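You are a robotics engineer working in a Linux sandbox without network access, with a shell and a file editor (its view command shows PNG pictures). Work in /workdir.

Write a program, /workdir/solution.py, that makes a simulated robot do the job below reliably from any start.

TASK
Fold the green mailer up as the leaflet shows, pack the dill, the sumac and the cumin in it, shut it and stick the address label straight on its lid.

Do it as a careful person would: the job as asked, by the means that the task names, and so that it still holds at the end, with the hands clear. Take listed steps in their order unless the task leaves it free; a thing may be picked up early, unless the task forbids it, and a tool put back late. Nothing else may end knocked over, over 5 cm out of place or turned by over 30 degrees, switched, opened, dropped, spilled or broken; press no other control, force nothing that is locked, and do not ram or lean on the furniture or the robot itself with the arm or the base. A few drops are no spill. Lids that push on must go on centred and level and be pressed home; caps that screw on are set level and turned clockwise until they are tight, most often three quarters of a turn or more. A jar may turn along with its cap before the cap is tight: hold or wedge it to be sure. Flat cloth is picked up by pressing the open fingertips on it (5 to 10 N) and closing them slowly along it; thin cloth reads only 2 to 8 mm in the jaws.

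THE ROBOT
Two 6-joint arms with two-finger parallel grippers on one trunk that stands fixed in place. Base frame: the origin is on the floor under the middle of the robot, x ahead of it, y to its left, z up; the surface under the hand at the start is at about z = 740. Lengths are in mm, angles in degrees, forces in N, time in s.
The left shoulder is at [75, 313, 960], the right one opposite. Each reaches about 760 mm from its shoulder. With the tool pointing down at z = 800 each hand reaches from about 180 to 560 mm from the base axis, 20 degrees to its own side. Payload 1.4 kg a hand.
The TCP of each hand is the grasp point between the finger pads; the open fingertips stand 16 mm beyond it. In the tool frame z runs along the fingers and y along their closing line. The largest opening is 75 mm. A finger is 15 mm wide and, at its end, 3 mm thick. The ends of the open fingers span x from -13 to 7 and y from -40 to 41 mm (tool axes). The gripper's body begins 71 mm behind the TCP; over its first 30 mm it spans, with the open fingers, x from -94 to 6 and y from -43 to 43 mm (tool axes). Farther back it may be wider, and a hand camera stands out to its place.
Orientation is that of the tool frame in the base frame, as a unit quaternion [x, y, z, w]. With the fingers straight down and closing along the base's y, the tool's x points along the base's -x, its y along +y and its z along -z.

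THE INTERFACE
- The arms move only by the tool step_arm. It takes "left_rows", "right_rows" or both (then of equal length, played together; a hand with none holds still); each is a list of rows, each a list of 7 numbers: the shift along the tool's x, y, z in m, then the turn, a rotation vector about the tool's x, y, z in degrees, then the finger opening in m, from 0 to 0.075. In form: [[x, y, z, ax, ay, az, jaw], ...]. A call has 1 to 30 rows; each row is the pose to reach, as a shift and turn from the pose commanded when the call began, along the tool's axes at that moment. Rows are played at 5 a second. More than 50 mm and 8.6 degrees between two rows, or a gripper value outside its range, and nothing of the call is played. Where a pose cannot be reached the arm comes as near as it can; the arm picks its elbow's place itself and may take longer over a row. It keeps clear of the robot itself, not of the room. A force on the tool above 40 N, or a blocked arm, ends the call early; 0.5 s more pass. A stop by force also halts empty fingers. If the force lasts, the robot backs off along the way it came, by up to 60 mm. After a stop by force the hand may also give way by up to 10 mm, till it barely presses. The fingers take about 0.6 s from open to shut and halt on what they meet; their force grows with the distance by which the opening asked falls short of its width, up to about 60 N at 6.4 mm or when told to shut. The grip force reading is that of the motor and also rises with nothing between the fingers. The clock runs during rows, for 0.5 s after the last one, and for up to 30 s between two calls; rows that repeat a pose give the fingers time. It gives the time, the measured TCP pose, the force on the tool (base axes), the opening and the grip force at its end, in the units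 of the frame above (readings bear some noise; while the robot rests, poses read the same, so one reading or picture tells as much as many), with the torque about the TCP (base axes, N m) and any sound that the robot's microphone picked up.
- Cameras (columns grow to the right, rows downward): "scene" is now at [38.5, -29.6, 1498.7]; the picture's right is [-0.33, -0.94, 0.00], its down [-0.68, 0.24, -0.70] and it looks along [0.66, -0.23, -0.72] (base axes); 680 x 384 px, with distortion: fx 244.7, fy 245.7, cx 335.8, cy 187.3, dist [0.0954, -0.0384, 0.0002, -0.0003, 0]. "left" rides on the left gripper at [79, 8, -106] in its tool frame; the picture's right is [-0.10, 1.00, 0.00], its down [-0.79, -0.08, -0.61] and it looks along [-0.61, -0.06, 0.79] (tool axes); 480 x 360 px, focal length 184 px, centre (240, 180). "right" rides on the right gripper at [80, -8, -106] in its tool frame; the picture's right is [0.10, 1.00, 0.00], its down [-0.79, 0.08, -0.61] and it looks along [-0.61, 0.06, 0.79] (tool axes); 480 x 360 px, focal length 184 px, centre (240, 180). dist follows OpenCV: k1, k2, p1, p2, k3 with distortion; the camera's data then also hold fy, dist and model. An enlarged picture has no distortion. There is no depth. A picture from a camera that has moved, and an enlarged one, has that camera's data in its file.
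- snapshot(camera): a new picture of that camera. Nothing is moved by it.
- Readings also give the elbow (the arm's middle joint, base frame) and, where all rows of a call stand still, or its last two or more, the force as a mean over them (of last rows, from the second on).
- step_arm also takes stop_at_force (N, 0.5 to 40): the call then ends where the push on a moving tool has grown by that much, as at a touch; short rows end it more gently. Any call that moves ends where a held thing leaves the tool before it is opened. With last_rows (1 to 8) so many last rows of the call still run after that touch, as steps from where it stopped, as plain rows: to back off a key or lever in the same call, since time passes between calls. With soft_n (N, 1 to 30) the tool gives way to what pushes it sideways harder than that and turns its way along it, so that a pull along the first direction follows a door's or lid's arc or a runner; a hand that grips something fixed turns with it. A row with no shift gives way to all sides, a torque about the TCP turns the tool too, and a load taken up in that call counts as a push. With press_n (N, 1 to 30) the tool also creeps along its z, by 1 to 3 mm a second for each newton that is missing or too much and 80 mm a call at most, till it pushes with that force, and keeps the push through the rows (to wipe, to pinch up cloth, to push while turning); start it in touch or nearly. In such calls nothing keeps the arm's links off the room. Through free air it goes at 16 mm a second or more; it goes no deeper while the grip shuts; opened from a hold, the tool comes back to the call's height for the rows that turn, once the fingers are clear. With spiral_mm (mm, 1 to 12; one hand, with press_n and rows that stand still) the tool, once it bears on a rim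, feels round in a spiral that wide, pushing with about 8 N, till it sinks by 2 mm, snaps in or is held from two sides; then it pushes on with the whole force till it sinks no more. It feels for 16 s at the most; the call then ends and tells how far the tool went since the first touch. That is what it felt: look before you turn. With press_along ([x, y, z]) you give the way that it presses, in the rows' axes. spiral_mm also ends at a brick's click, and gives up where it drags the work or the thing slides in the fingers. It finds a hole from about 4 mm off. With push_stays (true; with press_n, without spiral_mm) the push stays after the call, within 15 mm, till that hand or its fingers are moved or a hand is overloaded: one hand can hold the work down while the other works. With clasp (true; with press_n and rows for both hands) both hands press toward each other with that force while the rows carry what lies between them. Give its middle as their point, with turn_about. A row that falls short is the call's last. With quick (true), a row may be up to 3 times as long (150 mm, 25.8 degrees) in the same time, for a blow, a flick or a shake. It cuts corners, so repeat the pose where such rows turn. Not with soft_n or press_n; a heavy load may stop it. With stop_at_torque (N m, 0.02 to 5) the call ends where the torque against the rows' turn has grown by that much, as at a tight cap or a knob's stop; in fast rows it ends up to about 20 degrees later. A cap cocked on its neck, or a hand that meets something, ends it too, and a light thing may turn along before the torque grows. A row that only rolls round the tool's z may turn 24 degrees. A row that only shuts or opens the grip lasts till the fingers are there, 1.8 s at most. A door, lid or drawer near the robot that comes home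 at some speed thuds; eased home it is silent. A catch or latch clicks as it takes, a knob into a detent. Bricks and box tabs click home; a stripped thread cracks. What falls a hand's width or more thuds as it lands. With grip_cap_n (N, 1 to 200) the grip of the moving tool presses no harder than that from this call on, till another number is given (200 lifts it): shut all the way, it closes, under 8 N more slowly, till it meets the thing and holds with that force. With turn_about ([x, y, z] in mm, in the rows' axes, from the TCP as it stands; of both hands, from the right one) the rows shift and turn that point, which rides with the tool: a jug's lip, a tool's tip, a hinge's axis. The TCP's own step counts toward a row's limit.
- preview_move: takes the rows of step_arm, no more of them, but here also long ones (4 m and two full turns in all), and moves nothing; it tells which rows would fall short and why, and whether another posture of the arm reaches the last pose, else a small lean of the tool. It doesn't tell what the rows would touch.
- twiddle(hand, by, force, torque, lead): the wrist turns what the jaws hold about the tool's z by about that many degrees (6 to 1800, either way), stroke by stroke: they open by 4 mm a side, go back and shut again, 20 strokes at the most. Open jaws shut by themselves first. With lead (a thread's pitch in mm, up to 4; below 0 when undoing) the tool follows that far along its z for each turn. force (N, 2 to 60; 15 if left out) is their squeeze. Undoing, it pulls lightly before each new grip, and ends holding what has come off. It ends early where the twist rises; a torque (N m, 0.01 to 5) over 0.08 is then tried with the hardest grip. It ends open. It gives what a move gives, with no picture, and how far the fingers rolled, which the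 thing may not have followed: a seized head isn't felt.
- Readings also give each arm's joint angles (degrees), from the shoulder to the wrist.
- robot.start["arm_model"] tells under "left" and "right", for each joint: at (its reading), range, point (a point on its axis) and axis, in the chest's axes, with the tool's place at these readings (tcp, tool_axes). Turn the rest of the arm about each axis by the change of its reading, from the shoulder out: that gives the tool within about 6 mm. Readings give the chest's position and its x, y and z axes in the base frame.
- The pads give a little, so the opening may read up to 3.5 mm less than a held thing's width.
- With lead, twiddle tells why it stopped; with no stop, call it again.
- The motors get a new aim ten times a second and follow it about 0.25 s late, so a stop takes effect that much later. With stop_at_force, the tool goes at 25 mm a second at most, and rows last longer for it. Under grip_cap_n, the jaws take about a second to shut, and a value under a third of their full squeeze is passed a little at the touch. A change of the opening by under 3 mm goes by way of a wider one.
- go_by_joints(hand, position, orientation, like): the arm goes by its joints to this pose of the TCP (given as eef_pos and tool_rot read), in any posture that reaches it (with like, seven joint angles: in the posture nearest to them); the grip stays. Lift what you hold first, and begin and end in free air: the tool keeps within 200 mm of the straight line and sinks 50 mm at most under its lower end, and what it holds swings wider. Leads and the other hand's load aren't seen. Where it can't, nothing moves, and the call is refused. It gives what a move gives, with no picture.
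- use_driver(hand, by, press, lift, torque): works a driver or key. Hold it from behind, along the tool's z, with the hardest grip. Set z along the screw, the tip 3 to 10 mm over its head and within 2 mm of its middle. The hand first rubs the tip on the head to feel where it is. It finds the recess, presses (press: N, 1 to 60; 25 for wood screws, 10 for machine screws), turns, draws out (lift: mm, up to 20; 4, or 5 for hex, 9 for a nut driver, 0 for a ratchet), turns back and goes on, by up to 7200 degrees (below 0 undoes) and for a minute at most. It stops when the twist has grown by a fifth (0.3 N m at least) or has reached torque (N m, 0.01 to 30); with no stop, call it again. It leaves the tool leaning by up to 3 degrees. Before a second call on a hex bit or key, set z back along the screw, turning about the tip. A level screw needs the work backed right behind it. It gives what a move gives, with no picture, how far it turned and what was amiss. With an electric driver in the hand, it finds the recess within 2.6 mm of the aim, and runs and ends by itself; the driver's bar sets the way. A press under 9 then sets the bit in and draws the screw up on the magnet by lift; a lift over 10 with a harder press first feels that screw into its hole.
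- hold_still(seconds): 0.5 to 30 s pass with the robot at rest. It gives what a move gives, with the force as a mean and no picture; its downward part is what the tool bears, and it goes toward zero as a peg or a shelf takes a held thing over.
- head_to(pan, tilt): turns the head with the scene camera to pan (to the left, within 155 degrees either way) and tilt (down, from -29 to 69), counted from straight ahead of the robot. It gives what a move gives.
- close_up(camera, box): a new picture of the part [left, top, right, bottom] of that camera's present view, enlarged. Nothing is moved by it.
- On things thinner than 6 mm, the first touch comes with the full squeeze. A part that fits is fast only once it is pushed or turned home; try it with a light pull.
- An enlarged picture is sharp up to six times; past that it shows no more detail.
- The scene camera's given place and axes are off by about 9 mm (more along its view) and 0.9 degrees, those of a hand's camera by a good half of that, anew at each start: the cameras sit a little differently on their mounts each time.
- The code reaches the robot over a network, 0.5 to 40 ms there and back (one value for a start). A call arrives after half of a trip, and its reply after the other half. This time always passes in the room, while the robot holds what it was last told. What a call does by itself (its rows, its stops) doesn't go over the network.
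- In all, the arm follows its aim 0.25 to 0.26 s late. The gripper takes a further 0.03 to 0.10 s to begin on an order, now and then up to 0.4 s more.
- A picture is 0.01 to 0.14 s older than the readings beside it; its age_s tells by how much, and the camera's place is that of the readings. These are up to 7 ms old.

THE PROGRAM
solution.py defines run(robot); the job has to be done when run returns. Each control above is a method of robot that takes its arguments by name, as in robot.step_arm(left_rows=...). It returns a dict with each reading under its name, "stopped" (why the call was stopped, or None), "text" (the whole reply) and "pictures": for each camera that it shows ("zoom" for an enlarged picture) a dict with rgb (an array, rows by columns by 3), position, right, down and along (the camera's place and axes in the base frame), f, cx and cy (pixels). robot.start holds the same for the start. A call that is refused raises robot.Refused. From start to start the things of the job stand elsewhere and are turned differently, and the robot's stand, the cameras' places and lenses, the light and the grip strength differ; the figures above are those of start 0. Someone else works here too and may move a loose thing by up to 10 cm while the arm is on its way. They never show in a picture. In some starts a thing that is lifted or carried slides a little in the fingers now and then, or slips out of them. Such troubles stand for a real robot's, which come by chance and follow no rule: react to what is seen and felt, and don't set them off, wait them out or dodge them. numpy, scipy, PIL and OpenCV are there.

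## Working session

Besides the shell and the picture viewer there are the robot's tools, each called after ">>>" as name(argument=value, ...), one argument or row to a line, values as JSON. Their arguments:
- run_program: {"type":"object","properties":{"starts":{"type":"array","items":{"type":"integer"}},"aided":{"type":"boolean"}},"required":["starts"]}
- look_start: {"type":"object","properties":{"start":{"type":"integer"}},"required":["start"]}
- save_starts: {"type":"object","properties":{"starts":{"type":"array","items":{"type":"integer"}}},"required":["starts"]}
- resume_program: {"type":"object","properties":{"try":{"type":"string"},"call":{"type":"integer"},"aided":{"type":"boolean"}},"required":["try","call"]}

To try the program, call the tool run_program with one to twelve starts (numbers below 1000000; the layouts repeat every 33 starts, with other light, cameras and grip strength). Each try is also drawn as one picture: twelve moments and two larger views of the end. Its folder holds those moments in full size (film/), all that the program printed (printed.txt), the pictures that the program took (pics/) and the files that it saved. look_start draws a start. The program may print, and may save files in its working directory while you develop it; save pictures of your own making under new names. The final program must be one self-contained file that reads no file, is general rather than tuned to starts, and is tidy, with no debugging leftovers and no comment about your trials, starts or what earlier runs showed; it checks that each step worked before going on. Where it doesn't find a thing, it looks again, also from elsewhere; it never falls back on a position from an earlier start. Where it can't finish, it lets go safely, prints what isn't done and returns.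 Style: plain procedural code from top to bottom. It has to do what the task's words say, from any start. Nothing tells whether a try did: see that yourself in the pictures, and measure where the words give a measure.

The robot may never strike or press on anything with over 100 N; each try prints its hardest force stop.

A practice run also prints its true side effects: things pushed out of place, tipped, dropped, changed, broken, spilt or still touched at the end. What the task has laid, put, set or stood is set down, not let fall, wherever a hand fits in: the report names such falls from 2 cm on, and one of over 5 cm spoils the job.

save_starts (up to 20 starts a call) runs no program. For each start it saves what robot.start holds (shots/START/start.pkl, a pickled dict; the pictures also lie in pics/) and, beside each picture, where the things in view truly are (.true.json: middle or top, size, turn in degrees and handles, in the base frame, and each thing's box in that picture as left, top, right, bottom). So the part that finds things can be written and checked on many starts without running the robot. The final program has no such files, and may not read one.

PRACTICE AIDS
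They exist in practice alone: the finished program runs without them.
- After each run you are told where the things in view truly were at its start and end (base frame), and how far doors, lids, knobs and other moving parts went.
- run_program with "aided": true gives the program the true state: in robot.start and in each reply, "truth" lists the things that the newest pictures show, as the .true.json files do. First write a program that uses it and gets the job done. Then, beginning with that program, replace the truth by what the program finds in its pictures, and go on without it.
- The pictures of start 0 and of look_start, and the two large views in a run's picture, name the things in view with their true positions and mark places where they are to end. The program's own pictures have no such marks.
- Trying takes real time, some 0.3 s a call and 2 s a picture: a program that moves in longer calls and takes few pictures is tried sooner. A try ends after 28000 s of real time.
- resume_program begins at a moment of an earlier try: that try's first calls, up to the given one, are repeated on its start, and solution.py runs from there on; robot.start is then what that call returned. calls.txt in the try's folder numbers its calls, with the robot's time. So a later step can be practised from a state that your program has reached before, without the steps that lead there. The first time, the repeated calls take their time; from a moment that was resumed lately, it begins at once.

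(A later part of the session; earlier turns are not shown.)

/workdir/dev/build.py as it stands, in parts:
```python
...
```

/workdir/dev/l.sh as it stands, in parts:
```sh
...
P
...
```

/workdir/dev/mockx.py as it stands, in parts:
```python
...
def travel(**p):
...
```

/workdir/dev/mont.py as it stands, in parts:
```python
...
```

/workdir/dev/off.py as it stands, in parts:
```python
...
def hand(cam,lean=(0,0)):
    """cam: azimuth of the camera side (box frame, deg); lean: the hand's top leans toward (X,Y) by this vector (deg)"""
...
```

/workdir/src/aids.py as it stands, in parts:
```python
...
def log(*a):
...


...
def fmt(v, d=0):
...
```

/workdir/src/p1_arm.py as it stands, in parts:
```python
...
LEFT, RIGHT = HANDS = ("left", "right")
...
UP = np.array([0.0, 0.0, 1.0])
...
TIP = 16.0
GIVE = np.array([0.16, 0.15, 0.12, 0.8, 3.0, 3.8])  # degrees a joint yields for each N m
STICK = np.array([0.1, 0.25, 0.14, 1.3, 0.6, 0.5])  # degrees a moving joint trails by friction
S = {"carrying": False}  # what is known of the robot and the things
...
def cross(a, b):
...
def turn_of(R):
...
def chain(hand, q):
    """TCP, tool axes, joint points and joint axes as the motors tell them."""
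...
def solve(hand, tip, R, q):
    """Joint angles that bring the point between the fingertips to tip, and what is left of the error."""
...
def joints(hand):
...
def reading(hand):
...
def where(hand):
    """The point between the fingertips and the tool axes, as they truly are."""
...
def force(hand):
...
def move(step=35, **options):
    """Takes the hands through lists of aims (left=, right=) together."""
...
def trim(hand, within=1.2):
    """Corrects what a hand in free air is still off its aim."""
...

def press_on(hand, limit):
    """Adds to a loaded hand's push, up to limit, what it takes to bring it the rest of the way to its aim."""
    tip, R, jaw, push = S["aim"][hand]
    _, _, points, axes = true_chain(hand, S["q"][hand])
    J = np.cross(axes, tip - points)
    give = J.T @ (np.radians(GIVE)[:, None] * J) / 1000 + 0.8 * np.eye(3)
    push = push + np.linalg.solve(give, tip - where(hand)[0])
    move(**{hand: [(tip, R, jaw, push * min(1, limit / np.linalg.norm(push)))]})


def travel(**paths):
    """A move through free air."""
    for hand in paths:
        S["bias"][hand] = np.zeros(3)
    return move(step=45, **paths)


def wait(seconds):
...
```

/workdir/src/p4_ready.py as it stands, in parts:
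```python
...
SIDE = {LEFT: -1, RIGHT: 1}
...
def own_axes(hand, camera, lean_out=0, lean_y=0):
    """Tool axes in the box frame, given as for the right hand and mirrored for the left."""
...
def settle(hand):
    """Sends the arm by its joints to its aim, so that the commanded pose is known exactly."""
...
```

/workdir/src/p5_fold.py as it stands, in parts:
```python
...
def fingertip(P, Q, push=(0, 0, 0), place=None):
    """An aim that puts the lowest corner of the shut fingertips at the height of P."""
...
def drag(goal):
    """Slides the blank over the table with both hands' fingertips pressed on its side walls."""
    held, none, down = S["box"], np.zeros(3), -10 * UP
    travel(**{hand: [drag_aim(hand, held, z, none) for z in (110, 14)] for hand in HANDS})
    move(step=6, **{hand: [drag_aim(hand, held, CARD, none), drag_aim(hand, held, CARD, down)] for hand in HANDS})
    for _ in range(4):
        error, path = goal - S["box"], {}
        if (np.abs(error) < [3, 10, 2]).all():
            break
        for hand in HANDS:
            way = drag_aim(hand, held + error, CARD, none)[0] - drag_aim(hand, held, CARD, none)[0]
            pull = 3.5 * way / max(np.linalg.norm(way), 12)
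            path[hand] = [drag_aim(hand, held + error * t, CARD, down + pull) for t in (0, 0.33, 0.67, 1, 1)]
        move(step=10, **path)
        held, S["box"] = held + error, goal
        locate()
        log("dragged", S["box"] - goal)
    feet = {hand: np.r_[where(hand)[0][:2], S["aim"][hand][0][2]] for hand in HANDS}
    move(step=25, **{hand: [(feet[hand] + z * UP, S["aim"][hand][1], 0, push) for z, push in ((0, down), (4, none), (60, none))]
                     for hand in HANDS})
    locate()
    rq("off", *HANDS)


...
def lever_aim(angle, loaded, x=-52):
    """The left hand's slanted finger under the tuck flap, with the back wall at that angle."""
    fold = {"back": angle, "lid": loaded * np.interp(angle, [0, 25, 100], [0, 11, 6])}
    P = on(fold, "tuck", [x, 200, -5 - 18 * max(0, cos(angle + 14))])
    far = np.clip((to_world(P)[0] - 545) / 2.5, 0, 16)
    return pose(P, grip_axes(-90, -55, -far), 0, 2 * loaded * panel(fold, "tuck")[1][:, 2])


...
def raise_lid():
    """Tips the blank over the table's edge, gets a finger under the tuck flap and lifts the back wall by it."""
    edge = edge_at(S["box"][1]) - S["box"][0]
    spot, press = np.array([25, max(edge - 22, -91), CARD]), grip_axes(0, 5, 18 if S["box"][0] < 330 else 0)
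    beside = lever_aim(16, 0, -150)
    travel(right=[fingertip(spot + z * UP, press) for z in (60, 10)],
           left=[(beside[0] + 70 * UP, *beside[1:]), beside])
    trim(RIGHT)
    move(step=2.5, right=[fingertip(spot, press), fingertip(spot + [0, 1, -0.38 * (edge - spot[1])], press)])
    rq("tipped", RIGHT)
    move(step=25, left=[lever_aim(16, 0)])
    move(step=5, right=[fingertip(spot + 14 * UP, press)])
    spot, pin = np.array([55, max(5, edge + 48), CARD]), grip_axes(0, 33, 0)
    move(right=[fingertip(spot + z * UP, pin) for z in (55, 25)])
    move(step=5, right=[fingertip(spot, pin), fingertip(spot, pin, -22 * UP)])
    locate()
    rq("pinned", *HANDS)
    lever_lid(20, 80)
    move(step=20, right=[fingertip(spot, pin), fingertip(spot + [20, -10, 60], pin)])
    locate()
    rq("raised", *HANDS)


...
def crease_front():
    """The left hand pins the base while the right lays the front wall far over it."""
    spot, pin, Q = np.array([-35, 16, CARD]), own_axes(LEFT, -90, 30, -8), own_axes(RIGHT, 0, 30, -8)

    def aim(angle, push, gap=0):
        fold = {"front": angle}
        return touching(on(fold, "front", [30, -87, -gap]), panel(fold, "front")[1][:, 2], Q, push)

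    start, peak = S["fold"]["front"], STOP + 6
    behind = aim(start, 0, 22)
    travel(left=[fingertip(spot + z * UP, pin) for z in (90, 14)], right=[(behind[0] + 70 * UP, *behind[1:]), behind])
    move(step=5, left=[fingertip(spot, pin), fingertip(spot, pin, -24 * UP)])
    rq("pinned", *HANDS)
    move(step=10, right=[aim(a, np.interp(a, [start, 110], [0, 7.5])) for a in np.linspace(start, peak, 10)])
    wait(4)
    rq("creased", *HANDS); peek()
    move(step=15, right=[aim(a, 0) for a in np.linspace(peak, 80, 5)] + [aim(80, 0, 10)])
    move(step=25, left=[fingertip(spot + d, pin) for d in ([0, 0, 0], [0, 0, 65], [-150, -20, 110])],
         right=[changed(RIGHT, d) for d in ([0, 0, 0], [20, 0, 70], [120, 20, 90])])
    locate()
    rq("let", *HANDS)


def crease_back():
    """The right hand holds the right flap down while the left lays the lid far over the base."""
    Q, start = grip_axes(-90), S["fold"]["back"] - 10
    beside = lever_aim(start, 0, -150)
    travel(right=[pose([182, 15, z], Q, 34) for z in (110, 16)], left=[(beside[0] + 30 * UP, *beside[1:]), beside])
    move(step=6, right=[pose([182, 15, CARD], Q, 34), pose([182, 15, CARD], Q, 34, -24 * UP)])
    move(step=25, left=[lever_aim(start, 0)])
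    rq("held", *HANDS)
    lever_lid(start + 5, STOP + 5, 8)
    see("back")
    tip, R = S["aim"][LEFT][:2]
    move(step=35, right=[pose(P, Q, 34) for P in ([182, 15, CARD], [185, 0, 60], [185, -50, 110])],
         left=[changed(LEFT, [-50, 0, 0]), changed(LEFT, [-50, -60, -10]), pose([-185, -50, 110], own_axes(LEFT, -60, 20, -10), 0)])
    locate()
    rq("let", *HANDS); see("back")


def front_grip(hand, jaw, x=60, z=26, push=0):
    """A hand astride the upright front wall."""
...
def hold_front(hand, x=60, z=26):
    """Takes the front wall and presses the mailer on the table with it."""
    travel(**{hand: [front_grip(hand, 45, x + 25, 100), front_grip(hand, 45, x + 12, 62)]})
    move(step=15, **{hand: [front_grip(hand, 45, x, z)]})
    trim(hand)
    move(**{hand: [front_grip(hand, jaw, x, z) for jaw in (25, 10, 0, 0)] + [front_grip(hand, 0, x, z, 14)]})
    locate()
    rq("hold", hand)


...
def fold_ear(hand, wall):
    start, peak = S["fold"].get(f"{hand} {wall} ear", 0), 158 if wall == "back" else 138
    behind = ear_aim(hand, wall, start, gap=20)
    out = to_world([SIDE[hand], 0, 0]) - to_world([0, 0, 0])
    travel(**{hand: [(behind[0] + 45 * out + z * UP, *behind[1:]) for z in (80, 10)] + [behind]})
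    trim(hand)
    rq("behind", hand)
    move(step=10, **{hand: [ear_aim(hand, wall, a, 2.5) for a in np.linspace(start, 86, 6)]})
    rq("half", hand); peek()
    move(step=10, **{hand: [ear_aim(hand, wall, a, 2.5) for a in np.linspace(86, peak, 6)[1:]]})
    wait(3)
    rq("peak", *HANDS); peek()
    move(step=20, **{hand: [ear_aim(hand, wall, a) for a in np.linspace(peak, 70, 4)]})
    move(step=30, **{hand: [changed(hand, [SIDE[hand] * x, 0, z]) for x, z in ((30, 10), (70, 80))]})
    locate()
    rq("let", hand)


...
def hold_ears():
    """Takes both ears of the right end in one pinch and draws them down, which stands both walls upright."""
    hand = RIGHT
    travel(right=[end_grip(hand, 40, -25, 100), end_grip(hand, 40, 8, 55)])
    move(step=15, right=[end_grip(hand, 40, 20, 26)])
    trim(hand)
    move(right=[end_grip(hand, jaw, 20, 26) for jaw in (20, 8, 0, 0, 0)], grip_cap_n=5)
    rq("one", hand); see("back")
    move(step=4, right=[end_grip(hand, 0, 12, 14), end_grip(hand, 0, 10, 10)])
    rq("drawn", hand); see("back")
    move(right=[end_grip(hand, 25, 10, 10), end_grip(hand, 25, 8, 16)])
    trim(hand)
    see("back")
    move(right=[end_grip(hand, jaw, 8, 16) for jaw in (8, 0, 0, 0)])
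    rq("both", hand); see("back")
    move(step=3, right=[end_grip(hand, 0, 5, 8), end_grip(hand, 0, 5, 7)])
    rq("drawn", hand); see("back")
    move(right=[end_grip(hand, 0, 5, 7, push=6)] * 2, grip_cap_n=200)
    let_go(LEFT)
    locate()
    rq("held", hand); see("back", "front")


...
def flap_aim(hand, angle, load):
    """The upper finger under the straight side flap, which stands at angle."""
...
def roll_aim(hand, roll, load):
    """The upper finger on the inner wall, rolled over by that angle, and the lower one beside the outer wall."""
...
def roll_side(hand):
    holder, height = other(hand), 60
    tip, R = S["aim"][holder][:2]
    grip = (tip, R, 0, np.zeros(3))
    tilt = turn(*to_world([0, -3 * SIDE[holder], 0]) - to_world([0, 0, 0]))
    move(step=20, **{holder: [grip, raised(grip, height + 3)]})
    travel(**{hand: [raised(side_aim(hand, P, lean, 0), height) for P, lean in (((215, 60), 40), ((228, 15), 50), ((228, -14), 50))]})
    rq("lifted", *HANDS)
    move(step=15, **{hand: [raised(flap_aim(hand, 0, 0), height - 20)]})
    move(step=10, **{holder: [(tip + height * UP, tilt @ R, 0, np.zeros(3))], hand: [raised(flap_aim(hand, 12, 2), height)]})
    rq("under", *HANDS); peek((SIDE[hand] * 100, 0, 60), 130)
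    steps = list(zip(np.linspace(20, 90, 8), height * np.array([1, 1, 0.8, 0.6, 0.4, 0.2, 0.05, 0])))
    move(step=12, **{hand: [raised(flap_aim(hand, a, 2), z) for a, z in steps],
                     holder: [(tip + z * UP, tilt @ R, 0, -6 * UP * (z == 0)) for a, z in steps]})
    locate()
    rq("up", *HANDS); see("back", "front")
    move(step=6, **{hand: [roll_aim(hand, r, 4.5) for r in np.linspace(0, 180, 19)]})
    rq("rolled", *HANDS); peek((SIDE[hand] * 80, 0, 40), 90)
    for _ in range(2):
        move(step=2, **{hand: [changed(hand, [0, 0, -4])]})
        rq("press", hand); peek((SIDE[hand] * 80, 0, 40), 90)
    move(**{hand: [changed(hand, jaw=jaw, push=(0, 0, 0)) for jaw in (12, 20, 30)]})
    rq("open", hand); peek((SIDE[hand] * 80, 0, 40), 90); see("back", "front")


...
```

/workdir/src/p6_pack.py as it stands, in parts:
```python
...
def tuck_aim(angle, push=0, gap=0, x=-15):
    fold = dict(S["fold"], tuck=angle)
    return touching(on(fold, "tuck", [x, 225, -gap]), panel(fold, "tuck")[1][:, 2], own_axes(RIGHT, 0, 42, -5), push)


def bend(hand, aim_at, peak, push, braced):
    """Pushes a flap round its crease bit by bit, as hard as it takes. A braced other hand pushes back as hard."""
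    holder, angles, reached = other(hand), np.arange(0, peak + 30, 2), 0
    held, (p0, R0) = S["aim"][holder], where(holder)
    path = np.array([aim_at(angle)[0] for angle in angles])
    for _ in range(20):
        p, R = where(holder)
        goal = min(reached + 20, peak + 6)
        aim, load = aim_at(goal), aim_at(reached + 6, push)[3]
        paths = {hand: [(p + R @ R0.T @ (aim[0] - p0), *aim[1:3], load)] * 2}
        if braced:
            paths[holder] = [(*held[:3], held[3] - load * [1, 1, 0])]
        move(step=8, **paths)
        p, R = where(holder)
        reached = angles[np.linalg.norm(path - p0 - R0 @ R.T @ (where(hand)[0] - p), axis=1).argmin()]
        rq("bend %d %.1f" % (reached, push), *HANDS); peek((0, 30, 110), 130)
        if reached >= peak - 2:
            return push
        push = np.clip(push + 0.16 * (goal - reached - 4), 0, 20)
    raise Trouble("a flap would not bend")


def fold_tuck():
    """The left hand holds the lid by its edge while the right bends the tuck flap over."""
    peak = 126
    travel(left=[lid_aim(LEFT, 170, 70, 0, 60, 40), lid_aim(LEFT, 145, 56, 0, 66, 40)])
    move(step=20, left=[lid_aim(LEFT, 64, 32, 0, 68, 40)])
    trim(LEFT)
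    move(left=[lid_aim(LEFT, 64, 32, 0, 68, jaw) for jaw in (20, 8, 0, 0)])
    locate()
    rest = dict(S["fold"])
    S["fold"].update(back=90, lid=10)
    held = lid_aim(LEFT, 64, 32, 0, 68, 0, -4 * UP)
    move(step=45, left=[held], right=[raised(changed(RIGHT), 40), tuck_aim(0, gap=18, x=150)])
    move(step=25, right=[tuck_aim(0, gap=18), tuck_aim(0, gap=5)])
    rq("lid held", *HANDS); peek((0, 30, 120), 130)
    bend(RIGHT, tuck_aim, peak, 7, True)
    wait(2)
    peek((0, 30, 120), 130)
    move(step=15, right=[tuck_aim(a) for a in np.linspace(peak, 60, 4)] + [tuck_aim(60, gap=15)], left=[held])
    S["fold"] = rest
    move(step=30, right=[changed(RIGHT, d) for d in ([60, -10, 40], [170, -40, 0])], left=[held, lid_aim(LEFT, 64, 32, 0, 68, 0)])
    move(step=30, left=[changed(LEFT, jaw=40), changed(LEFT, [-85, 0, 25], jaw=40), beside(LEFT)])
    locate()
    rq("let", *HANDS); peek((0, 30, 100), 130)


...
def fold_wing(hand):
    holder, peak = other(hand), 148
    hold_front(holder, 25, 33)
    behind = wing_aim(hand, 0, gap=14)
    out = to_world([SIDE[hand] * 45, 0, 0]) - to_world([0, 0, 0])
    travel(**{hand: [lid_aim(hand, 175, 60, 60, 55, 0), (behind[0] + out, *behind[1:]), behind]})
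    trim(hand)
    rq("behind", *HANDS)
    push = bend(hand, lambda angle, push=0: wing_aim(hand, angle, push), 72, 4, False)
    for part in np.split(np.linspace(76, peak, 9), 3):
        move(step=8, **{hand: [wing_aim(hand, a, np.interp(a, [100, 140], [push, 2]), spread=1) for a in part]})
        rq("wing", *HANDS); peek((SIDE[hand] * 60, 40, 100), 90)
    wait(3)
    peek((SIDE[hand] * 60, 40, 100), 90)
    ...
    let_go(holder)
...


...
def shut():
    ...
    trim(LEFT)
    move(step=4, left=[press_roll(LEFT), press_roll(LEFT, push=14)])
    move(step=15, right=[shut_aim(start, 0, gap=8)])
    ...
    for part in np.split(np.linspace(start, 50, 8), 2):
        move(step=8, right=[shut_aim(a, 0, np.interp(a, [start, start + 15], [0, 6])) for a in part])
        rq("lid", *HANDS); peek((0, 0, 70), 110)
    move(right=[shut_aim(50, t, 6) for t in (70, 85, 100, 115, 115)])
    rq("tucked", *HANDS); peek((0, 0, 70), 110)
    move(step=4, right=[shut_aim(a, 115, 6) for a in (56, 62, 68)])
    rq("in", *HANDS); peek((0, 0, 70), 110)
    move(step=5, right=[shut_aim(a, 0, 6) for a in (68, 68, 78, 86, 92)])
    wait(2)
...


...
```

```bash
cd /workdir; N=6 dev/l.sh "" 3 0.7 | cut -c1-420 | sed 's/| right dq/\n   right dq/; s/| left dq/\n   left dq/'
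```

```text
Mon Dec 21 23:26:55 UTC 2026
##### runs/048_start27
#280 t469 lid held L[-65 38 85] e[-1 -3 0] F[-1 1 4] op2.0 g58 R[-18 34 183] e[-3 0 3] F[-2 5 1] | riw=99 rwt=80 row=90 rfe=89 rbe=89 liw=97 lwt=82 lfe=89 low=90 lbe=89 bw=87 fw=86 lid=12 box[395 30 -85] off[0 -4 1] | off[0 -4 1]
#282 t470 ff0 L[-65 38 85] e[-1 -3 0] F[-1 0 3] op2.0 g58 R[-18 25 182] e[-3 3 4] F[-3 6 1] | tuck=2 off[0 -4 1] 
   right dq [-0.2 -0.2 0.7 -0.9 0.1 0.4] tau [0.96 0.57 2.01 1.47 -0.33 0.29] F [6 3.1 1] T [0 0.03 0.06] 
   left dq [0.2 0.7 -0.6 1.3 2.4 -2.4] tau [0.21 0.96 0.54 0.05 0.22 -0.17] F [0.1 0.7 3.4] T [0.15 0.29 -0.07] | off[0 -4 1]
#284 t471 ff5 L[-65 39 85] e[-1 -2 0] F[-1 -4 4] op2.0 g58 R[-19 23 182] e[-4 1 4] F[2 2 -1] | tuck=3 off[0 -4 1] 
   right dq [-0.1 0 0.5 0.2 -1.7 1] tau [1.38 -0.46 -0.11 0.12 -0.52 0.13] F [2.4 -1.5 -1.1] T [0.02 -0.05 0] 
   left dq [0 0.7 -0.9 0.7 3.6 -3.2] tau [-0.59 0.6 -0.76 -0.45 0.71 -0.25] F [-3.9 0.7 3.5] T [0.05 0.2 -0.11] | off[0 -4 1]
#286 t473 ff10 L[-67 46 86] e[-3 5 1] F[-2 -2 3] r[3 0 1] op2.0 g58 R[-21 20 181] e[-6 -2 3] F[-1 6 2] | bw=89 tuck=7 box[404 32 -86] off[-2 5 0] 
   right dq [-0.1 0.1 0.7 0.8 -3 1.2] tau [1.55 0.86 1.92 1.29 -0.58 0.31] F [5.7 1.4 1.6] T [-0.07 -0.07 -0.01] 
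   left dq [0.1 0.5 -0.6 0.1 4.6 -1.8] tau [0.07 0.68 -0.29 -0.1 0.9 -0.1] F [-2.5 2.2 2.6] T [-0.59 0.04 -0.29] | off[-2 5 0]
#288 t474 ff15 L[-68 47 86] e[-4 6 1] F[-2 -2 1] r[3 0 1] op2.0 g58 R[-25 16 181] e[-10 -6 3] F[1 2 0] | tuck=10 off[-2 6 0] 
   right dq [0 0.1 0.7 2 -3.4 1.7] tau [1.28 0.03 0.3 0.3 -0.52 0.17] F [2.3 -1.2 -0.2] T [0 -0.14 -0.04] 
   left dq [0.1 0.5 -0.7 0 5.2 -1.6] tau [-0.11 0.3 -0.46 -0.13 0.77 0.03] F [-2.3 1.9 1.3] T [-0.49 -0.05 -0.39] | off[-2 6 0]
#290 t475 ff20 L[-67 47 86] e[-3 6 1] F[-1 -3 -1] r[3 0 1] op2.0 g58 R[-29 12 183] e[-14 -10 5] F[3 0 0] r[-2 3 1] | tuck=14 off[-2 6 0] 
   right dq [0.1 0.2 1 2.8 -3.7 1.8] tau [1.11 -0.13 -0.45 -0.28 -0.46 0.09] F [0.3 -2.8 -0.4] T [-0.05 -0.15 -0.04] 
   left dq [0 0.6 -0.7 0 5 -1.5] tau [-0.62 -0.42 -1.12 -0.36 0.74 0.07] F [-3.2 1 -0.6] T [-0.46 -0.16 -0.4] | off[-2 6 0]
#292 t476 ff26 L[-67 47 86] e[-3 6 1] F[-2 -4 0] r[4 0 0] op2.0 g57 R[-34 4 183] e[-19 -18 5] F[-1 7 2] r[-4 4 2] | lid=14 tuck=22 off[-2 6 0] 
   right dq [0.1 0.4 0.5 4.1 -4 1.9] tau [2.28 1.29 2.47 1.61 -0.82 0.42] F [7.1 1.1 2.3] T [-0.04 -0.17 -0.04] 
   left dq [0 0.5 -0.7 -0.2 5.1 -1.1] tau [-0.57 0.1 -0.84 -0.14 0.85 0.22] F [-3.6 1.4 0.5] T [-0.47 -0.32 -0.42] | off[-2 6 0]
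TROUBLE end | off[-2 6 0] | off[-2 7 0]
```

```bash
cd /workdir; cat > src/x.py <<'E'
ROWS=[]
def jl(hand):
    q=joints(hand); p,R,P,A=chain(hand,q); ps,Rs=S['sent'][hand]
    qc=q.copy()
    for _ in range(20):
        p1,R1,P1,A1=chain(hand,qc); J=np.vstack([np.cross(A1,p1-P1).T,A1.T]); qc=qc+np.degrees(np.linalg.solve(J,np.r_[ps-reading(hand)[0]+p-p1,np.radians(turn_of(Rs@R1.T))]))
    tau=np.cross(A,p-P)@force(hand)/1000+A@np.array(S['reply'][hand+'_torque'])
    log(hand[0],'dq',fmt(qc-q,1),'tau',fmt(-tau,2),'F',fmt(force(hand),1),'e',fmt(where(hand)[0]-S['aim'][hand][0]))

def stiff():
    S['box']=np.array([400,0,-90.])
    for h in HANDS: settle(h)
    for tool in ((0,45,0),(-90,10,-35)):
        def a(h,z,f=0): return fingertip([SIDE[h]*200,-40,z],own_axes(h,*tool),-f*UP)
        travel(**{h:[a(h,110),a(h,12)] for h in HANDS})
        for f in (0,8,16,24,32,16,0):
            move(step=4,**{h:[a(h,0,f)]*2 for h in HANDS}); wait(1)
            log('ff',f)
            for h in HANDS: jl(h)
        travel(**{h:[a(h,110)] for h in HANDS})
E
python3 dev/build.py stiff 046_start27:pack
```

```text
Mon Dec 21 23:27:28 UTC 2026
resume try 046_start27 call 273
```

>>> resume_program(
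  try="046_start27",
  call=273,
  aided=false,
)

```text
start 27: the program ran to its end; ended at 496 s after 27 calls; force stops 1, the hardest at 42 N; side effects: none; picture: runs/049_start27/film.png
truly, at the start (base frame, mm): green mailer middle [412.0, 40.0, 741.0], turned -95.0 degrees; dill middle [583.0, 469.0, 759.0], turned 109.0 degrees; green mailer inside top [416.0, 40.0, 743.0], turned -95.0 degrees; sumac middle [503.0, 441.0, 759.0], turned 109.0 degrees; cumin middle [422.0, 414.0, 759.0], turned 109.0 degrees; address label middle [474.0, -328.0, 815.0], turned -94.0 degrees; label feeder middle [521.0, -331.0, 777.0], turned -94.0 degrees; green mailer right inner wall middle [397.0, -138.0, 741.0], turned to 0.0 degrees (shut 90.0, open 0.0); green mailer right wall top middle [399.0, -109.0, 741.0], turned to -0.0 degrees (shut 90.0, open 0.0); white parcel board middle [503.0, 441.0, 744.0], turned 109.0 degrees; green mailer right outer wall middle [402.0, -79.0, 741.0], turned to -0.0 degrees (shut 90.0, open 0.0); green mailer right front ear middle [332.0, -63.0, 741.0], turned to -0.0 degrees (shut 90.0, open 0.0); green mailer right back ear middle [474.0, -75.0, 741.0], turned to 0.0 degrees (shut 90.0, open 0.0)
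truly, at the end (base frame, mm): green mailer middle [388.0, 35.0, 741.0], turned -86.0 degrees; dill middle [398.0, -8.0, 754.0], turned 35.0 degrees; green mailer inside top [392.0, 35.0, 743.0], turned -86.0 degrees; sumac middle [394.0, 34.0, 754.0], turned 36.0 degrees; cumin middle [391.0, 81.0, 754.0], turned 36.0 degrees; address label middle [474.0, -328.0, 815.0], turned -94.0 degrees; green mailer left front ear middle [353.0, 123.0, 768.0], turned to 89.3 degrees (shut 90.0, open 0.0); green mailer left outer wall middle [382.0, 128.0, 768.0], turned to 89.4 degrees (shut 90.0, open 0.0); green mailer left inner wall middle [382.0, 121.0, 770.0], turned to 96.8 degrees (shut 90.0, open 0.0); green mailer left wall top middle [382.0, 125.0, 795.0], turned to 82.3 degrees (shut 90.0, open 0.0); green mailer left back ear middle [411.0, 127.0, 768.0], turned to 89.3 degrees (shut 90.0, open 0.0); green mailer left lid wing middle [438.0, 139.0, 839.0], turned to 0.1 degrees (shut 90.0, open 0.0); green mailer right front ear middle [366.0, -57.0, 768.0], turned to 89.3 degrees (shut 90.0, open 0.0); green mailer right outer wall middle [394.0, -58.0, 768.0], turned to 89.5 degrees (shut 90.0, open 0.0); green mailer right inner wall middle [394.0, -51.0, 770.0], turned to 98.7 degrees (shut 90.0, open 0.0); green mailer right wall top middle [394.0, -55.0, 795.0], turned to 80.4 degrees (shut 90.0, open 0.0)
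truly, parts that move: green mailer right inner wall turns from 90 (shut) to 0 (open) degrees: 0 at the start, 0 to 98.7 on the way, 98.7 at the end; green mailer right wall top turns from 90 (shut) to 0 (open) degrees: -0 at the start, -0 to 80.4 on the way, 80.4 at the end; green mailer right outer wall turns from 90 (shut) to 0 (open) degrees: -0 at the start, -0 to 89.5 on the way, 89.5 at the end; green mailer right front ear turns from 90 (shut) to 0 (open) degrees: -0 at the start, -0 to 89.3 on the way, 89.3 at the end; green mailer right back ear turns from 90 (shut) to 0 (open) degrees: 0 at the start, 0 to 0 on the way, 0 at the end; green mailer left wall top turns from 90 (shut) to 0 (open) degrees: 82.3 at the start, 82.3 to 82.3 on the way, 82.3 at the end; green mailer left outer wall turns from 90 (shut) to 0 (open) degrees: 89.4 at the start, 89.4 to 89.4 on the way, 89.4 at the end; green mailer left lid wing turns from 90 (shut) to 0 (open) degrees: 0.1 at the start, 0.1 to 0.1 on the way, 0.1 at the end
```

```bash
cd /workdir; cat runs/049*/log.txt | grep -v '^ff'
```

```text
l dq [0.1 0.1 0.4 -1.2 -0.4 -0.1] tau [0.01 1.17 0.25 -0.25 0.35 -0.07] F [-1 0.4 5.3] e [2 -1 0]
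r dq [0.2 0.3 0.3 -1.2 0.1 -0.3] tau [1.16 2.66 0.07 -0.78 0.32 -0.17] F [-3.9 -5.3 12.9] e [2 1 2]
l dq [0.2 0.6 0 -0.7 2.1 0] tau [0.84 2.78 1.58 0.12 0.47 -0.01] F [0.5 2.7 10.1] e [1 0 0]
r dq [0.2 0.6 0.4 -1.1 2.3 -0.5] tau [1.82 4.36 2.35 0.12 0.5 -0.08] F [0.5 -6 16.3] e [2 1 1]
l dq [0.2 0.7 0.1 -0.5 4.3 0] tau [1.21 4.84 2.52 0.09 0.94 -0.05] F [0.2 4 18] e [0 0 -1]
r dq [0.2 0.7 0.6 -1.2 4.4 -0.3] tau [1.54 5.59 2.39 -0.21 1.13 -0.14] F [-1.4 -5.6 22.1] e [1 0 0]
l dq [0.2 1 0.2 -0.5 6.5 0] tau [1.43 6.14 3.16 0.1 1.29 -0.03] F [0.1 4.9 22.9] e [0 0 -2]
r dq [0.3 1 0.5 -0.9 6.8 -0.4] tau [1.33 7.17 3.05 -0.24 1.7 -0.1] F [-1.9 -5.3 28.3] e [1 0 0]
l dq [0.3 1 0.5 -0.8 8.7 0] tau [0.65 7.08 2.92 -0.36 1.97 -0.07] F [-2.1 3 27.9] e [-1 1 -3]
r dq [0.3 1.1 0.5 -1 9 -0.3] tau [1.18 7.61 3.43 -0.14 2.02 -0.08] F [-1.3 -4.6 29.7] e [-2 -1 -2]
l dq [0.3 0.7 0.1 -0.5 4.2 -0.1] tau [1.1 4.67 1.86 -0.25 0.94 -0.05] F [-1.7 4.3 18.5] e [1 0 -1]
r dq [0.3 0.9 0.4 -0.9 4.5 -0.4] tau [2.35 5.55 2.87 0.11 0.79 -0.07] F [0.2 -8 20.9] e [1 0 1]
l dq [0.1 0.3 -0.1 -0.5 -0.1 -0.2] tau [0.99 0.96 -0.12 -0.39 -0.11 -0.1] F [-1.8 3.9 5] e [1 -1 1]
r dq [0.4 0.4 0 -0.8 0.5 -0.3] tau [1.93 3.16 1.72 0.12 0.07 -0.04] F [0.4 -6.4 11.7] e [2 2 2]
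l dq [-0.1 0.2 0 -0.7 0.3 0.1] tau [0.45 0.48 0.26 0.14 -0.25 0.09] F [0.3 1.6 2] e [1 -1 1]
r dq [0 0.8 -0.1 -1.3 0.4 0.5] tau [-0.02 5.59 -0.68 0.14 0.19 0] F [-14.2 -5.4 32.3] e [0 0 2]
l dq [0 0.3 0 0.4 0.3 -0.2] tau [0.04 2.66 -0.16 0.18 0.01 -0.01] F [-6.2 2.2 14.6] e [1 1 -1]
r dq [0 0.8 0 -0.2 0.5 0.3] tau [0.07 5.61 -1.18 0 0.13 -0.01] F [-15.7 -6.1 33.2] e [0 0 1]
l dq [0.2 0.5 0 1.5 0.6 -0.4] tau [-0.38 3.4 0.37 0.49 0.25 -0.09] F [-6.6 0.8 17.4] e [0 1 -1]
r dq [-0.1 0.8 -0.1 1.1 0.6 0] tau [0.11 5.68 -0.38 0.37 0.08 0.07] F [-13.1 -5.6 31.8] e [-2 -1 -1]
  #299 TEXT stopped in row 3 (right hand): the force on the tool passed its limit at 42 N (the readings are from after the stop); the commanded pose is now the measured one
  #299 STOPPED stopped in row 3 (right hand): the force on the tool passed its limit at 42 N (the readings are from after the stop); the commanded pose is now the measured one
TROUBLE a move was stopped
      riw=99 rwt=80 row=90 rfe=89 rbe=89 liw=97 lwt=82 lfe=89 low=89 lbe=89 bw=84 fw=86 box[396 30 -86] off[-30 -4 4]
      off[-30 -4 4]
```

```bash
cd /workdir; python3 - <<'E'
s=open('src/x.py').read()
s=s[:s.index('def stiff')]+'''def stiff():
    S['box']=np.array([400,0,-90.]); GIVE[3:]=2.5,4.4,4.2
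    for h in HANDS: settle(h)
    def a(h,z,f=0,x=0,y=0): return fingertip([SIDE[h]*200,-40,z],own_axes(h,0,20,0),[SIDE[h]*x,y,-f])
    travel(**{h:[a(h,110),a(h,12)] for h in HANDS})
    move(step=4,**{h:[a(h,3,0)]*2 for h in HANDS})
    for x,y in ((0,0),(0,5),(0,10),(0,5),(0,0),(0,-5),(0,-10),(0,-5),(0,0),(8,0),(-8,0)):
        move(step=4,**{h:[a(h,2,20,x,y)]*2 for h in HANDS}); wait(1)
        log('ff',x,y)
        for h in HANDS: jl(h)
    travel(**{h:[a(h,2,20),a(h,3),a(h,110)] for h in HANDS})
'''
open('src/x.py','w').write(s)
E
python3 dev/build.py stiff 046_start27:pack
```

```text
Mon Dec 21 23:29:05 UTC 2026
resume try 046_start27 call 273
```

>>> resume_program(
  try="046_start27",
  call=273,
  aided=false,
)

```text
start 27: the program ran to its end; ended at 493 s after 27 calls; force stops 0; side effects: none; picture: runs/050_start27/film.png
truly, at the start (base frame, mm): green mailer middle [412.0, 40.0, 741.0], turned -95.0 degrees; dill middle [583.0, 469.0, 759.0], turned 109.0 degrees; green mailer inside top [416.0, 40.0, 743.0], turned -95.0 degrees; sumac middle [503.0, 441.0, 759.0], turned 109.0 degrees; cumin middle [422.0, 414.0, 759.0], turned 109.0 degrees; address label middle [474.0, -328.0, 815.0], turned -94.0 degrees; label feeder middle [521.0, -331.0, 777.0], turned -94.0 degrees; green mailer right inner wall middle [397.0, -138.0, 741.0], turned to 0.0 degrees (shut 90.0, open 0.0); green mailer right wall top middle [399.0, -109.0, 741.0], turned to -0.0 degrees (shut 90.0, open 0.0); white parcel board middle [503.0, 441.0, 744.0], turned 109.0 degrees; green mailer right outer wall middle [402.0, -79.0, 741.0], turned to -0.0 degrees (shut 90.0, open 0.0); green mailer right front ear middle [332.0, -63.0, 741.0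], turned to -0.0 degrees (shut 90.0, open 0.0); green mailer right back ear middle [474.0, -75.0, 741.0], turned to 0.0 degrees (shut 90.0, open 0.0)
truly, at the end (base frame, mm): green mailer middle [388.0, 35.0, 741.0], turned -86.0 degrees; dill middle [398.0, -8.0, 754.0], turned 35.0 degrees; green mailer inside top [392.0, 35.0, 743.0], turned -86.0 degrees; sumac middle [394.0, 34.0, 754.0], turned 36.0 degrees; cumin middle [391.0, 81.0, 754.0], turned 36.0 degrees; address label middle [474.0, -328.0, 815.0], turned -94.0 degrees; green mailer left lid wing middle [438.0, 139.0, 839.0], turned to 0.1 degrees (shut 90.0, open 0.0); green mailer left wall top middle [382.0, 125.0, 795.0], turned to 82.3 degrees (shut 90.0, open 0.0); green mailer left outer wall middle [382.0, 128.0, 768.0], turned to 89.4 degrees (shut 90.0, open 0.0); green mailer left inner wall middle [382.0, 121.0, 770.0], turned to 96.8 degrees (shut 90.0, open 0.0); green mailer left back ear middle [411.0, 127.0, 768.0], turned to 89.3 degrees (shut 90.0, open 0.0); green mailer right wall top middle [394.0, -55.0, 795.0], turned to 80.4 degrees (shut 90.0, open 0.0); green mailer right lid wing middle [452.0, -62.0, 839.0], turned to 0.0 degrees (shut 90.0, open 0.0); green mailer right front ear middle [366.0, -57.0, 768.0], turned to 89.3 degrees (shut 90.0, open 0.0); green mailer right outer wall middle [394.0, -58.0, 768.0], turned to 89.5 degrees (shut 90.0, open 0.0); green mailer right inner wall middle [394.0, -51.0, 770.0], turned to 98.7 degrees (shut 90.0, open 0.0)
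truly, parts that move: green mailer right inner wall turns from 90 (shut) to 0 (open) degrees: 0 at the start, 0 to 98.7 on the way, 98.7 at the end; green mailer right wall top turns from 90 (shut) to 0 (open) degrees: -0 at the start, -0 to 80.4 on the way, 80.4 at the end; green mailer right outer wall turns from 90 (shut) to 0 (open) degrees: -0 at the start, -0 to 89.5 on the way, 89.5 at the end; green mailer right front ear turns from 90 (shut) to 0 (open) degrees: -0 at the start, -0 to 89.3 on the way, 89.3 at the end; green mailer right back ear turns from 90 (shut) to 0 (open) degrees: 0 at the start, 0 to 0 on the way, 0 at the end; green mailer left wall top turns from 90 (shut) to 0 (open) degrees: 82.3 at the start, 82.3 to 82.3 on the way, 82.3 at the end; green mailer left outer wall turns from 90 (shut) to 0 (open) degrees: 89.4 at the start, 89.4 to 89.4 on the way, 89.4 at the end; green mailer left lid wing turns from 90 (shut) to 0 (open) degrees: 0.1 at the start, 0.1 to 0.1 on the way, 0.1 at the end
```

```bash
cd /workdir; cat runs/050*/log.txt | paste - - - | cut -c1-230; sed -n 1,60p dev/ctl2.py
```

```text
ff 0 0	l dq [0 0.7 0.2 0.1 1 -0.2] tau [0.1 4.37 2.7 0.23 0.14 -0.04] F [0.3 0.1 15.4] e [-1 0 -3]	r dq [-0.1 0.8 0.4 0.2 1.1 -0.2] tau [0.2 5.4 2.76 -0.06 0.16 -0.05] F [-1.4 -1.2 20.1] e [1 1 -2]
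ff 0 5	l dq [0 0.5 0.1 -3.1 2 -1] tau [0.03 3.26 1.34 -0.33 0.21 -0.12] F [-1.8 0.6 13] e [1 1 -3]	r dq [0.1 0.7 0.1 -2.6 2.1 -1] tau [-0.47 4.54 1.6 -0.6 0.5 -0.2] F [-3.9 0.3 18.6] e [3 -1 -1]
ff 0 10	l dq [-0.1 0.4 -0.1 -6.1 2.9 -1.9] tau [-0.54 1.86 -1.6 -1.94 0.5 -0.43] F [-8.6 0.8 12.7] e [2 2 -2]	r dq [-0.1 0.6 0 -5.8 3 -1.9] tau [-0.48 4.2 0.98 -1 0.59 -0.32] F [-5 0 18.6] e [4 -1 -1]
ff 0 5	l dq [0 0.5 0.1 -3 1.8 -1] tau [-0.49 3.88 2.07 -0.07 0.4 -0.1] F [-1.2 -1.4 14.5] e [0 1 -3]	r dq [-0.2 0.7 0.3 -2.9 1.9 -1] tau [-0.08 4.32 2.23 -0.08 0.3 -0.07] F [-1.2 -0.2 16.2] e [3 0 -1]
ff 0 0	l dq [0 0.7 0.2 0.1 0.9 -0.2] tau [0.2 4.94 3.06 0.29 0.02 0.02] F [0.4 0.5 17.3] e [-1 0 -3]	r dq [0 0.8 0.5 0.1 1 -0.1] tau [-0.31 4.74 2.33 -0.11 0.38 -0.09] F [-2 0.4 17.8] e [2 0 -1]
ff 0 -5	l dq [0.1 0.8 0.4 2.8 0.1 0.7] tau [0.1 5.05 3.43 0.57 0.1 0.09] F [1.2 0 16.8] e [-3 0 -3]	r dq [0 1.1 0.6 2.9 0.1 0.7] tau [0.1 5.24 3.41 0.52 0.13 0.1] F [0.7 -0.2 17.7] e [-1 1 -1]
ff 0 -10	l dq [0 0.8 0.6 5.5 -0.7 1.6] tau [0.31 5.15 3.83 0.88 -0.1 0.22] F [2.4 0.5 16.2] e [-7 -1 -4]	r dq [0 1 0.7 5.7 -0.9 1.5] tau [0.41 5.76 4.58 1.22 -0.03 0.26] F [3.5 -0.3 17.5] e [-5 1 -3]
ff 0 -5	l dq [-0.1 0.8 0.6 2.6 0.3 0.7] tau [0.18 4.9 3.41 0.61 0.03 0.11] F [1.5 0.2 16.1] e [-4 -1 -3]	r dq [0 0.9 0.8 2.7 0.1 0.7] tau [0.01 5.84 3.89 0.62 0.21 0.11] F [1 0.2 19.6] e [-1 1 -2]
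ff 0 0	l dq [-0.1 0.6 0.3 0.1 1.2 -0.2] tau [0.04 3.6 1.68 -0.15 0.13 -0.06] F [-1.5 0.6 13.7] e [-1 -1 -3]	r dq [0 0.9 0.5 0.1 1.2 -0.1] tau [-0.21 5.23 3.28 0.36 0.36 -0.01] F [0.1 0.8 18.2] e [1 1 -1]
ff 8 0	l dq [-0.1 0.8 0.3 1.2 6.9 -0.1] tau [-1.87 4.43 2.75 0.29 1.36 -0.08] F [-1.5 -6 15.4] e [-2 3 -3]	r dq [-0.3 0.9 0.6 1.4 6.6 -0.2] tau [-1.42 5.86 3.88 0.56 1.23 -0.06] F [-0.4 4.8 20] e [1 -2 -2]
ff -8 0	l dq [0.2 0.6 0.2 -1.2 -4.5 -0.2] tau [1.32 3.22 1.2 -0.41 -0.73 -0.08] F [-1 4.7 13.1] e [-1 -3 -2]	r dq [0.2 0.8 0.3 -1 -4.5 -0.4] tau [1.64 3.41 0.96 -0.61 -0.84 -0.08] F [-1.8 -6.2 14.4] e [2 4 -1]
=== MARK stiff 300 t493		
HINGE={'fw':('base',(0,-46.5),(-1,0,0)),'bw':('base',(0,46.5),(1,0,0)),'lid':('bw',(0,99),(1,0,0)),'tuck':('lid',(0,188),(1,0,0))}
for s_,n_ in((1,'r'),(-1,'l')):
    for k_,par_,x_ in(('fe','fw',89.5),('be','bw',89.5),('ow','base',93),('wt',n_+'ow',145.7),('iw',n_+'wt',152.8),('wg','lid',81.7)):
        HINGE[n_+k_]=(par_,(s_*x_,0),(0,-s_,0))
def panel(A,k):
    if k=='base': return np.zeros(3),np.eye(3)
    par,(x,y),ax=HINGE[k]; p,R=panel(A,par); Q=rv(np.array(ax)*A.get(k,0)); o=np.array([x,y,1.4])
    return p+R@(o-Q@o),R@Q
def onp(A,k,P):
    p,R=panel(A,k); return p+R@np.array(P,float)
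def hq(cam,lx=0,ly=0): return rv([-ly,lx,0])@frame([0,0,-1],[sd(cam),-cd(cam),0])
def at(P,Q,j,off=(0,0)):
    """box-frame point P and hand axes Q -> world pose, tool point (off,16) at P"""
    R=S['B'][1]@Q; return (W(P)-R@[off[0],off[1],16],R,j)
def trim(h,pose,n=3,tol=0.7,atol=0.5):
    for _ in range(n):
        p,R=meas(h); e=pose[0]+16*pose[1][:,2]-p-16*R[:,2]; w=rvec(pose[1]@R.T)
        if np.abs(e).max()<tol and np.abs(w[:2]).max()<atol: break
        a,Q=S['aim'][h]; Q2=rv(w)@Q; play({h:line(h,a+16*Q[:,2]+e-16*Q2[:,2],Q2)})
    a,Q=S['aim'][h]; return a+16*Q[:,2]-pose[0]-16*pose[1][:,2],Q@pose[1].T
def biased(pose,b):
    R=b[1]@pose[1]; return (pose[0]+16*pose[1][:,2]+b[0]-16*R[:,2],R,pose[2])
def rq(h,tag='',x=0):
    p,R=meas(h); r=S['r']; j=r[h+'_opening']; pc,Rc=S['aim'][h]
    print(tag,h[0],'t%.0f'%r['clock'],'tip',L(p+R@[x,0,16]),'cmd',L(pc+Rc@[x,0,16]),'dz %.1f'%(R[2,1]*j),'F',(S['B'][1].T@np.array(r[h+'_wrist_force'])).round(0),'op',j,'g%.0f'%r[h+'_grip_force'])
play0=play
def play(paths,**kw):
    n=max(len(v) for v in paths.values())
    paths={h:v+[v[-1]]*(n-len(v)) for h,v in paths.items()}
    out={h:[] for h in paths}; cur={h:(*S['aim'][h],0) for h in paths}
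    for i in range(n):
        k=max(len(seg(cur[h],v[i],45,7.8)) for h,v in paths.items())
        for h,v in paths.items(): out[h]+=seg(cur[h],v[i],n=k); cur[h]=v[i]
    return play0(out,**kw)
def pin(h,n=18,rows=6):
    """press straight down with n newtons and leave the push on"""
    R=S['cmd'][h][1]; j=S['jaw'][h]
    r=S['r']=S['robot'].step_arm(**{h+'_rows':[[0,0,0,0,0,0,j/1000]]*rows},press_n=n,press_along=(R.T@[0,0,-1]).tolist(),push_stays=True)
    for l in r['text'].split('\n'):
        if not l.startswith(('clock','left_','right_','chest','head','left joints','right joints','stops so far')): print('TEXT',l)
    return r
def wait(t): S['r']=S['robot'].hold_still(seconds=t)
```

```bash
cd /workdir; rm src/x.py; python3 - <<'E'
s=open('src/p1_arm.py').read()
s=s.replace("GIVE = np.array([0.16, 0.15, 0.12, 0.8, 3.0, 3.8])","GIVE = np.array([0.16, 0.16, 0.16, 4.7, 4.7, 4.7])")
a=s.index('def press_on'); b=s.index('def travel'); s=s[:a]+s[b:]
open('src/p1_arm.py','w').write(s)
s=open('src/p5_fold.py').read()
for a,b in (("pull = 3.5 * way","pull = 2.5 * way"),("pin, -22 * UP","pin, -18 * UP"),("fingertip(spot, pin, -24 * UP)","fingertip(spot, pin, -19 * UP)"),
  ("Q, 34, -24 * UP","Q, 34, -21 * UP"),("[start, 110], [0, 7.5]","[start, 110], [0, 5.5]"),("a, 2.5) for a in np.linspace(start, 86","a, 1.5) for a in np.linspace(start, 86"),
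  ("a, 2.5) for a in np.linspace(86","a, 1.5) for a in np.linspace(86"),("front_grip(hand, 0, x, z, 14)","front_grip(hand, 0, x, z, 10)"),("roll_aim(hand, r, 4.5)","roll_aim(hand, r, 3.2)"),
  ("flap_aim(hand, 12, 2)","flap_aim(hand, 12, 1.5)"),("flap_aim(hand, a, 2)","flap_aim(hand, a, 1.5)"),("0, 2 * loaded","0, 1.5 * loaded"),("7, push=6)","7, push=4)"),("-6 * UP * (z == 0)","-4 * UP * (z == 0)")):
    assert a in s,a; s=s.replace(a,b)
open('src/p5_fold.py','w').write(s)
s=open('src/p6_pack.py').read()
for a,b in (("[x, 225, -gap]","[x, 222, -gap]"),("    move(step=25, right=[tuck_aim(0, gap=18), tuck_aim(0, gap=5)])\n","    move(step=25, right=[tuck_aim(0, gap=18), tuck_aim(0, gap=12)])\n    trim(RIGHT)\n"),
  ("0.16 * (goal - reached - 4), 0, 20)","0.08 * (goal - reached - 6), 0, 12)"),("peak, 7, True","peak, 5, True"),("72, 4, False","72, 3, False"),("push=14)","push=12)"),("[0, 6])) for a in part","[0, 4.5])) for a in part"),("t, 6) for","t, 4) for"),("115, 6) for","115, 4) for"),("a, 0, 6) for","a, 0, 5) for"),("[push, 2]","[push, 1]")):
    assert a in s,a; s=s.replace(a,b)
open('src/p6_pack.py','w').write(s)
E
python3 dev/build.py fold_tuck..shut 046_start27:pack
```

```text
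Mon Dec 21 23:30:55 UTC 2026
resume try 046_start27 call 273
```

>>> resume_program(
  try="046_start27",
  call=273,
  aided=true,
)

```text
start 27: the program ran to its end; ended at 560 s after 104 calls; force stops 0; side effects: none; picture: runs/051_start27/film.png
truly, at the start (base frame, mm): green mailer middle [412.0, 40.0, 741.0], turned -95.0 degrees; dill middle [583.0, 469.0, 759.0], turned 109.0 degrees; green mailer inside top [416.0, 40.0, 743.0], turned -95.0 degrees; sumac middle [503.0, 441.0, 759.0], turned 109.0 degrees; cumin middle [422.0, 414.0, 759.0], turned 109.0 degrees; address label middle [474.0, -328.0, 815.0], turned -94.0 degrees; label feeder middle [521.0, -331.0, 777.0], turned -94.0 degrees; green mailer right inner wall middle [397.0, -138.0, 741.0], turned to 0.0 degrees (shut 90.0, open 0.0); green mailer right wall top middle [399.0, -109.0, 741.0], turned to -0.0 degrees (shut 90.0, open 0.0); white parcel board middle [503.0, 441.0, 744.0], turned 109.0 degrees; green mailer right outer wall middle [402.0, -79.0, 741.0], turned to -0.0 degrees (shut 90.0, open 0.0); green mailer right front ear middle [332.0, -63.0, 741.0], turned to -0.0 degrees (shut 90.0, open 0.0); green mailer right back ear middle [474.0, -75.0, 741.0], turned to 0.0 degrees (shut 90.0, open 0.0)
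truly, at the end (base frame, mm): green mailer middle [394.0, 36.0, 741.0], turned -85.0 degrees; dill middle [403.0, -8.0, 754.0], turned 34.0 degrees; green mailer inside top [398.0, 36.0, 743.0], turned -85.0 degrees; sumac middle [399.0, 34.0, 754.0], turned 36.0 degrees; cumin middle [396.0, 82.0, 754.0], turned 36.0 degrees; address label middle [474.0, -328.0, 815.0], turned -94.0 degrees; green mailer right lid wing middle [429.0, -44.0, 840.0], turned to 88.2 degrees (shut 90.0, open 0.0); green mailer right wall top middle [402.0, -54.0, 795.0], turned to 80.4 degrees (shut 90.0, open 0.0); green mailer right front ear middle [376.0, -56.0, 767.0], turned to 89.4 degrees (shut 90.0, open 0.0); green mailer right outer wall middle [402.0, -57.0, 768.0], turned to 89.5 degrees (shut 90.0, open 0.0); green mailer right inner wall middle [402.0, -50.0, 770.0], turned to 98.7 degrees (shut 90.0, open 0.0); green mailer left lid wing middle [414.0, 122.0, 840.0], turned to 85.2 degrees (shut 90.0, open 0.0); green mailer left wall top middle [386.0, 126.0, 795.0], turned to 82.3 degrees (shut 90.0, open 0.0); green mailer left outer wall middle [386.0, 129.0, 768.0], turned to 89.5 degrees (shut 90.0, open 0.0); green mailer left front ear middle [360.0, 124.0, 767.0], turned to 89.4 degrees (shut 90.0, open 0.0); green mailer left inner wall middle [387.0, 122.0, 770.0], turned to 96.9 degrees (shut 90.0, open 0.0)
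truly, parts that move: green mailer right inner wall turns from 90 (shut) to 0 (open) degrees: 0 at the start, 0 to 98.7 on the way, 98.7 at the end; green mailer right wall top turns from 90 (shut) to 0 (open) degrees: -0 at the start, -0 to 80.4 on the way, 80.4 at the end; green mailer right outer wall turns from 90 (shut) to 0 (open) degrees: -0 at the start, -0 to 89.6 on the way, 89.5 at the end; green mailer right front ear turns from 90 (shut) to 0 (open) degrees: -0 at the start, -0 to 89.4 on the way, 89.4 at the end; green mailer right back ear turns from 90 (shut) to 0 (open) degrees: 0 at the start, 0 to 0 on the way, 0 at the end; green mailer left wall top turns from 90 (shut) to 0 (open) degrees: 82.3 at the start, 82.3 to 82.3 on the way, 82.3 at the end; green mailer left outer wall turns from 90 (shut) to 0 (open) degrees: 89.4 at the start, 89.4 to 89.5 on the way, 89.5 at the end; green mailer left lid wing turns from 90 (shut) to 0 (open) degrees: 0.1 at the start, 0.1 to 150 on the way, 85.2 at the end
```

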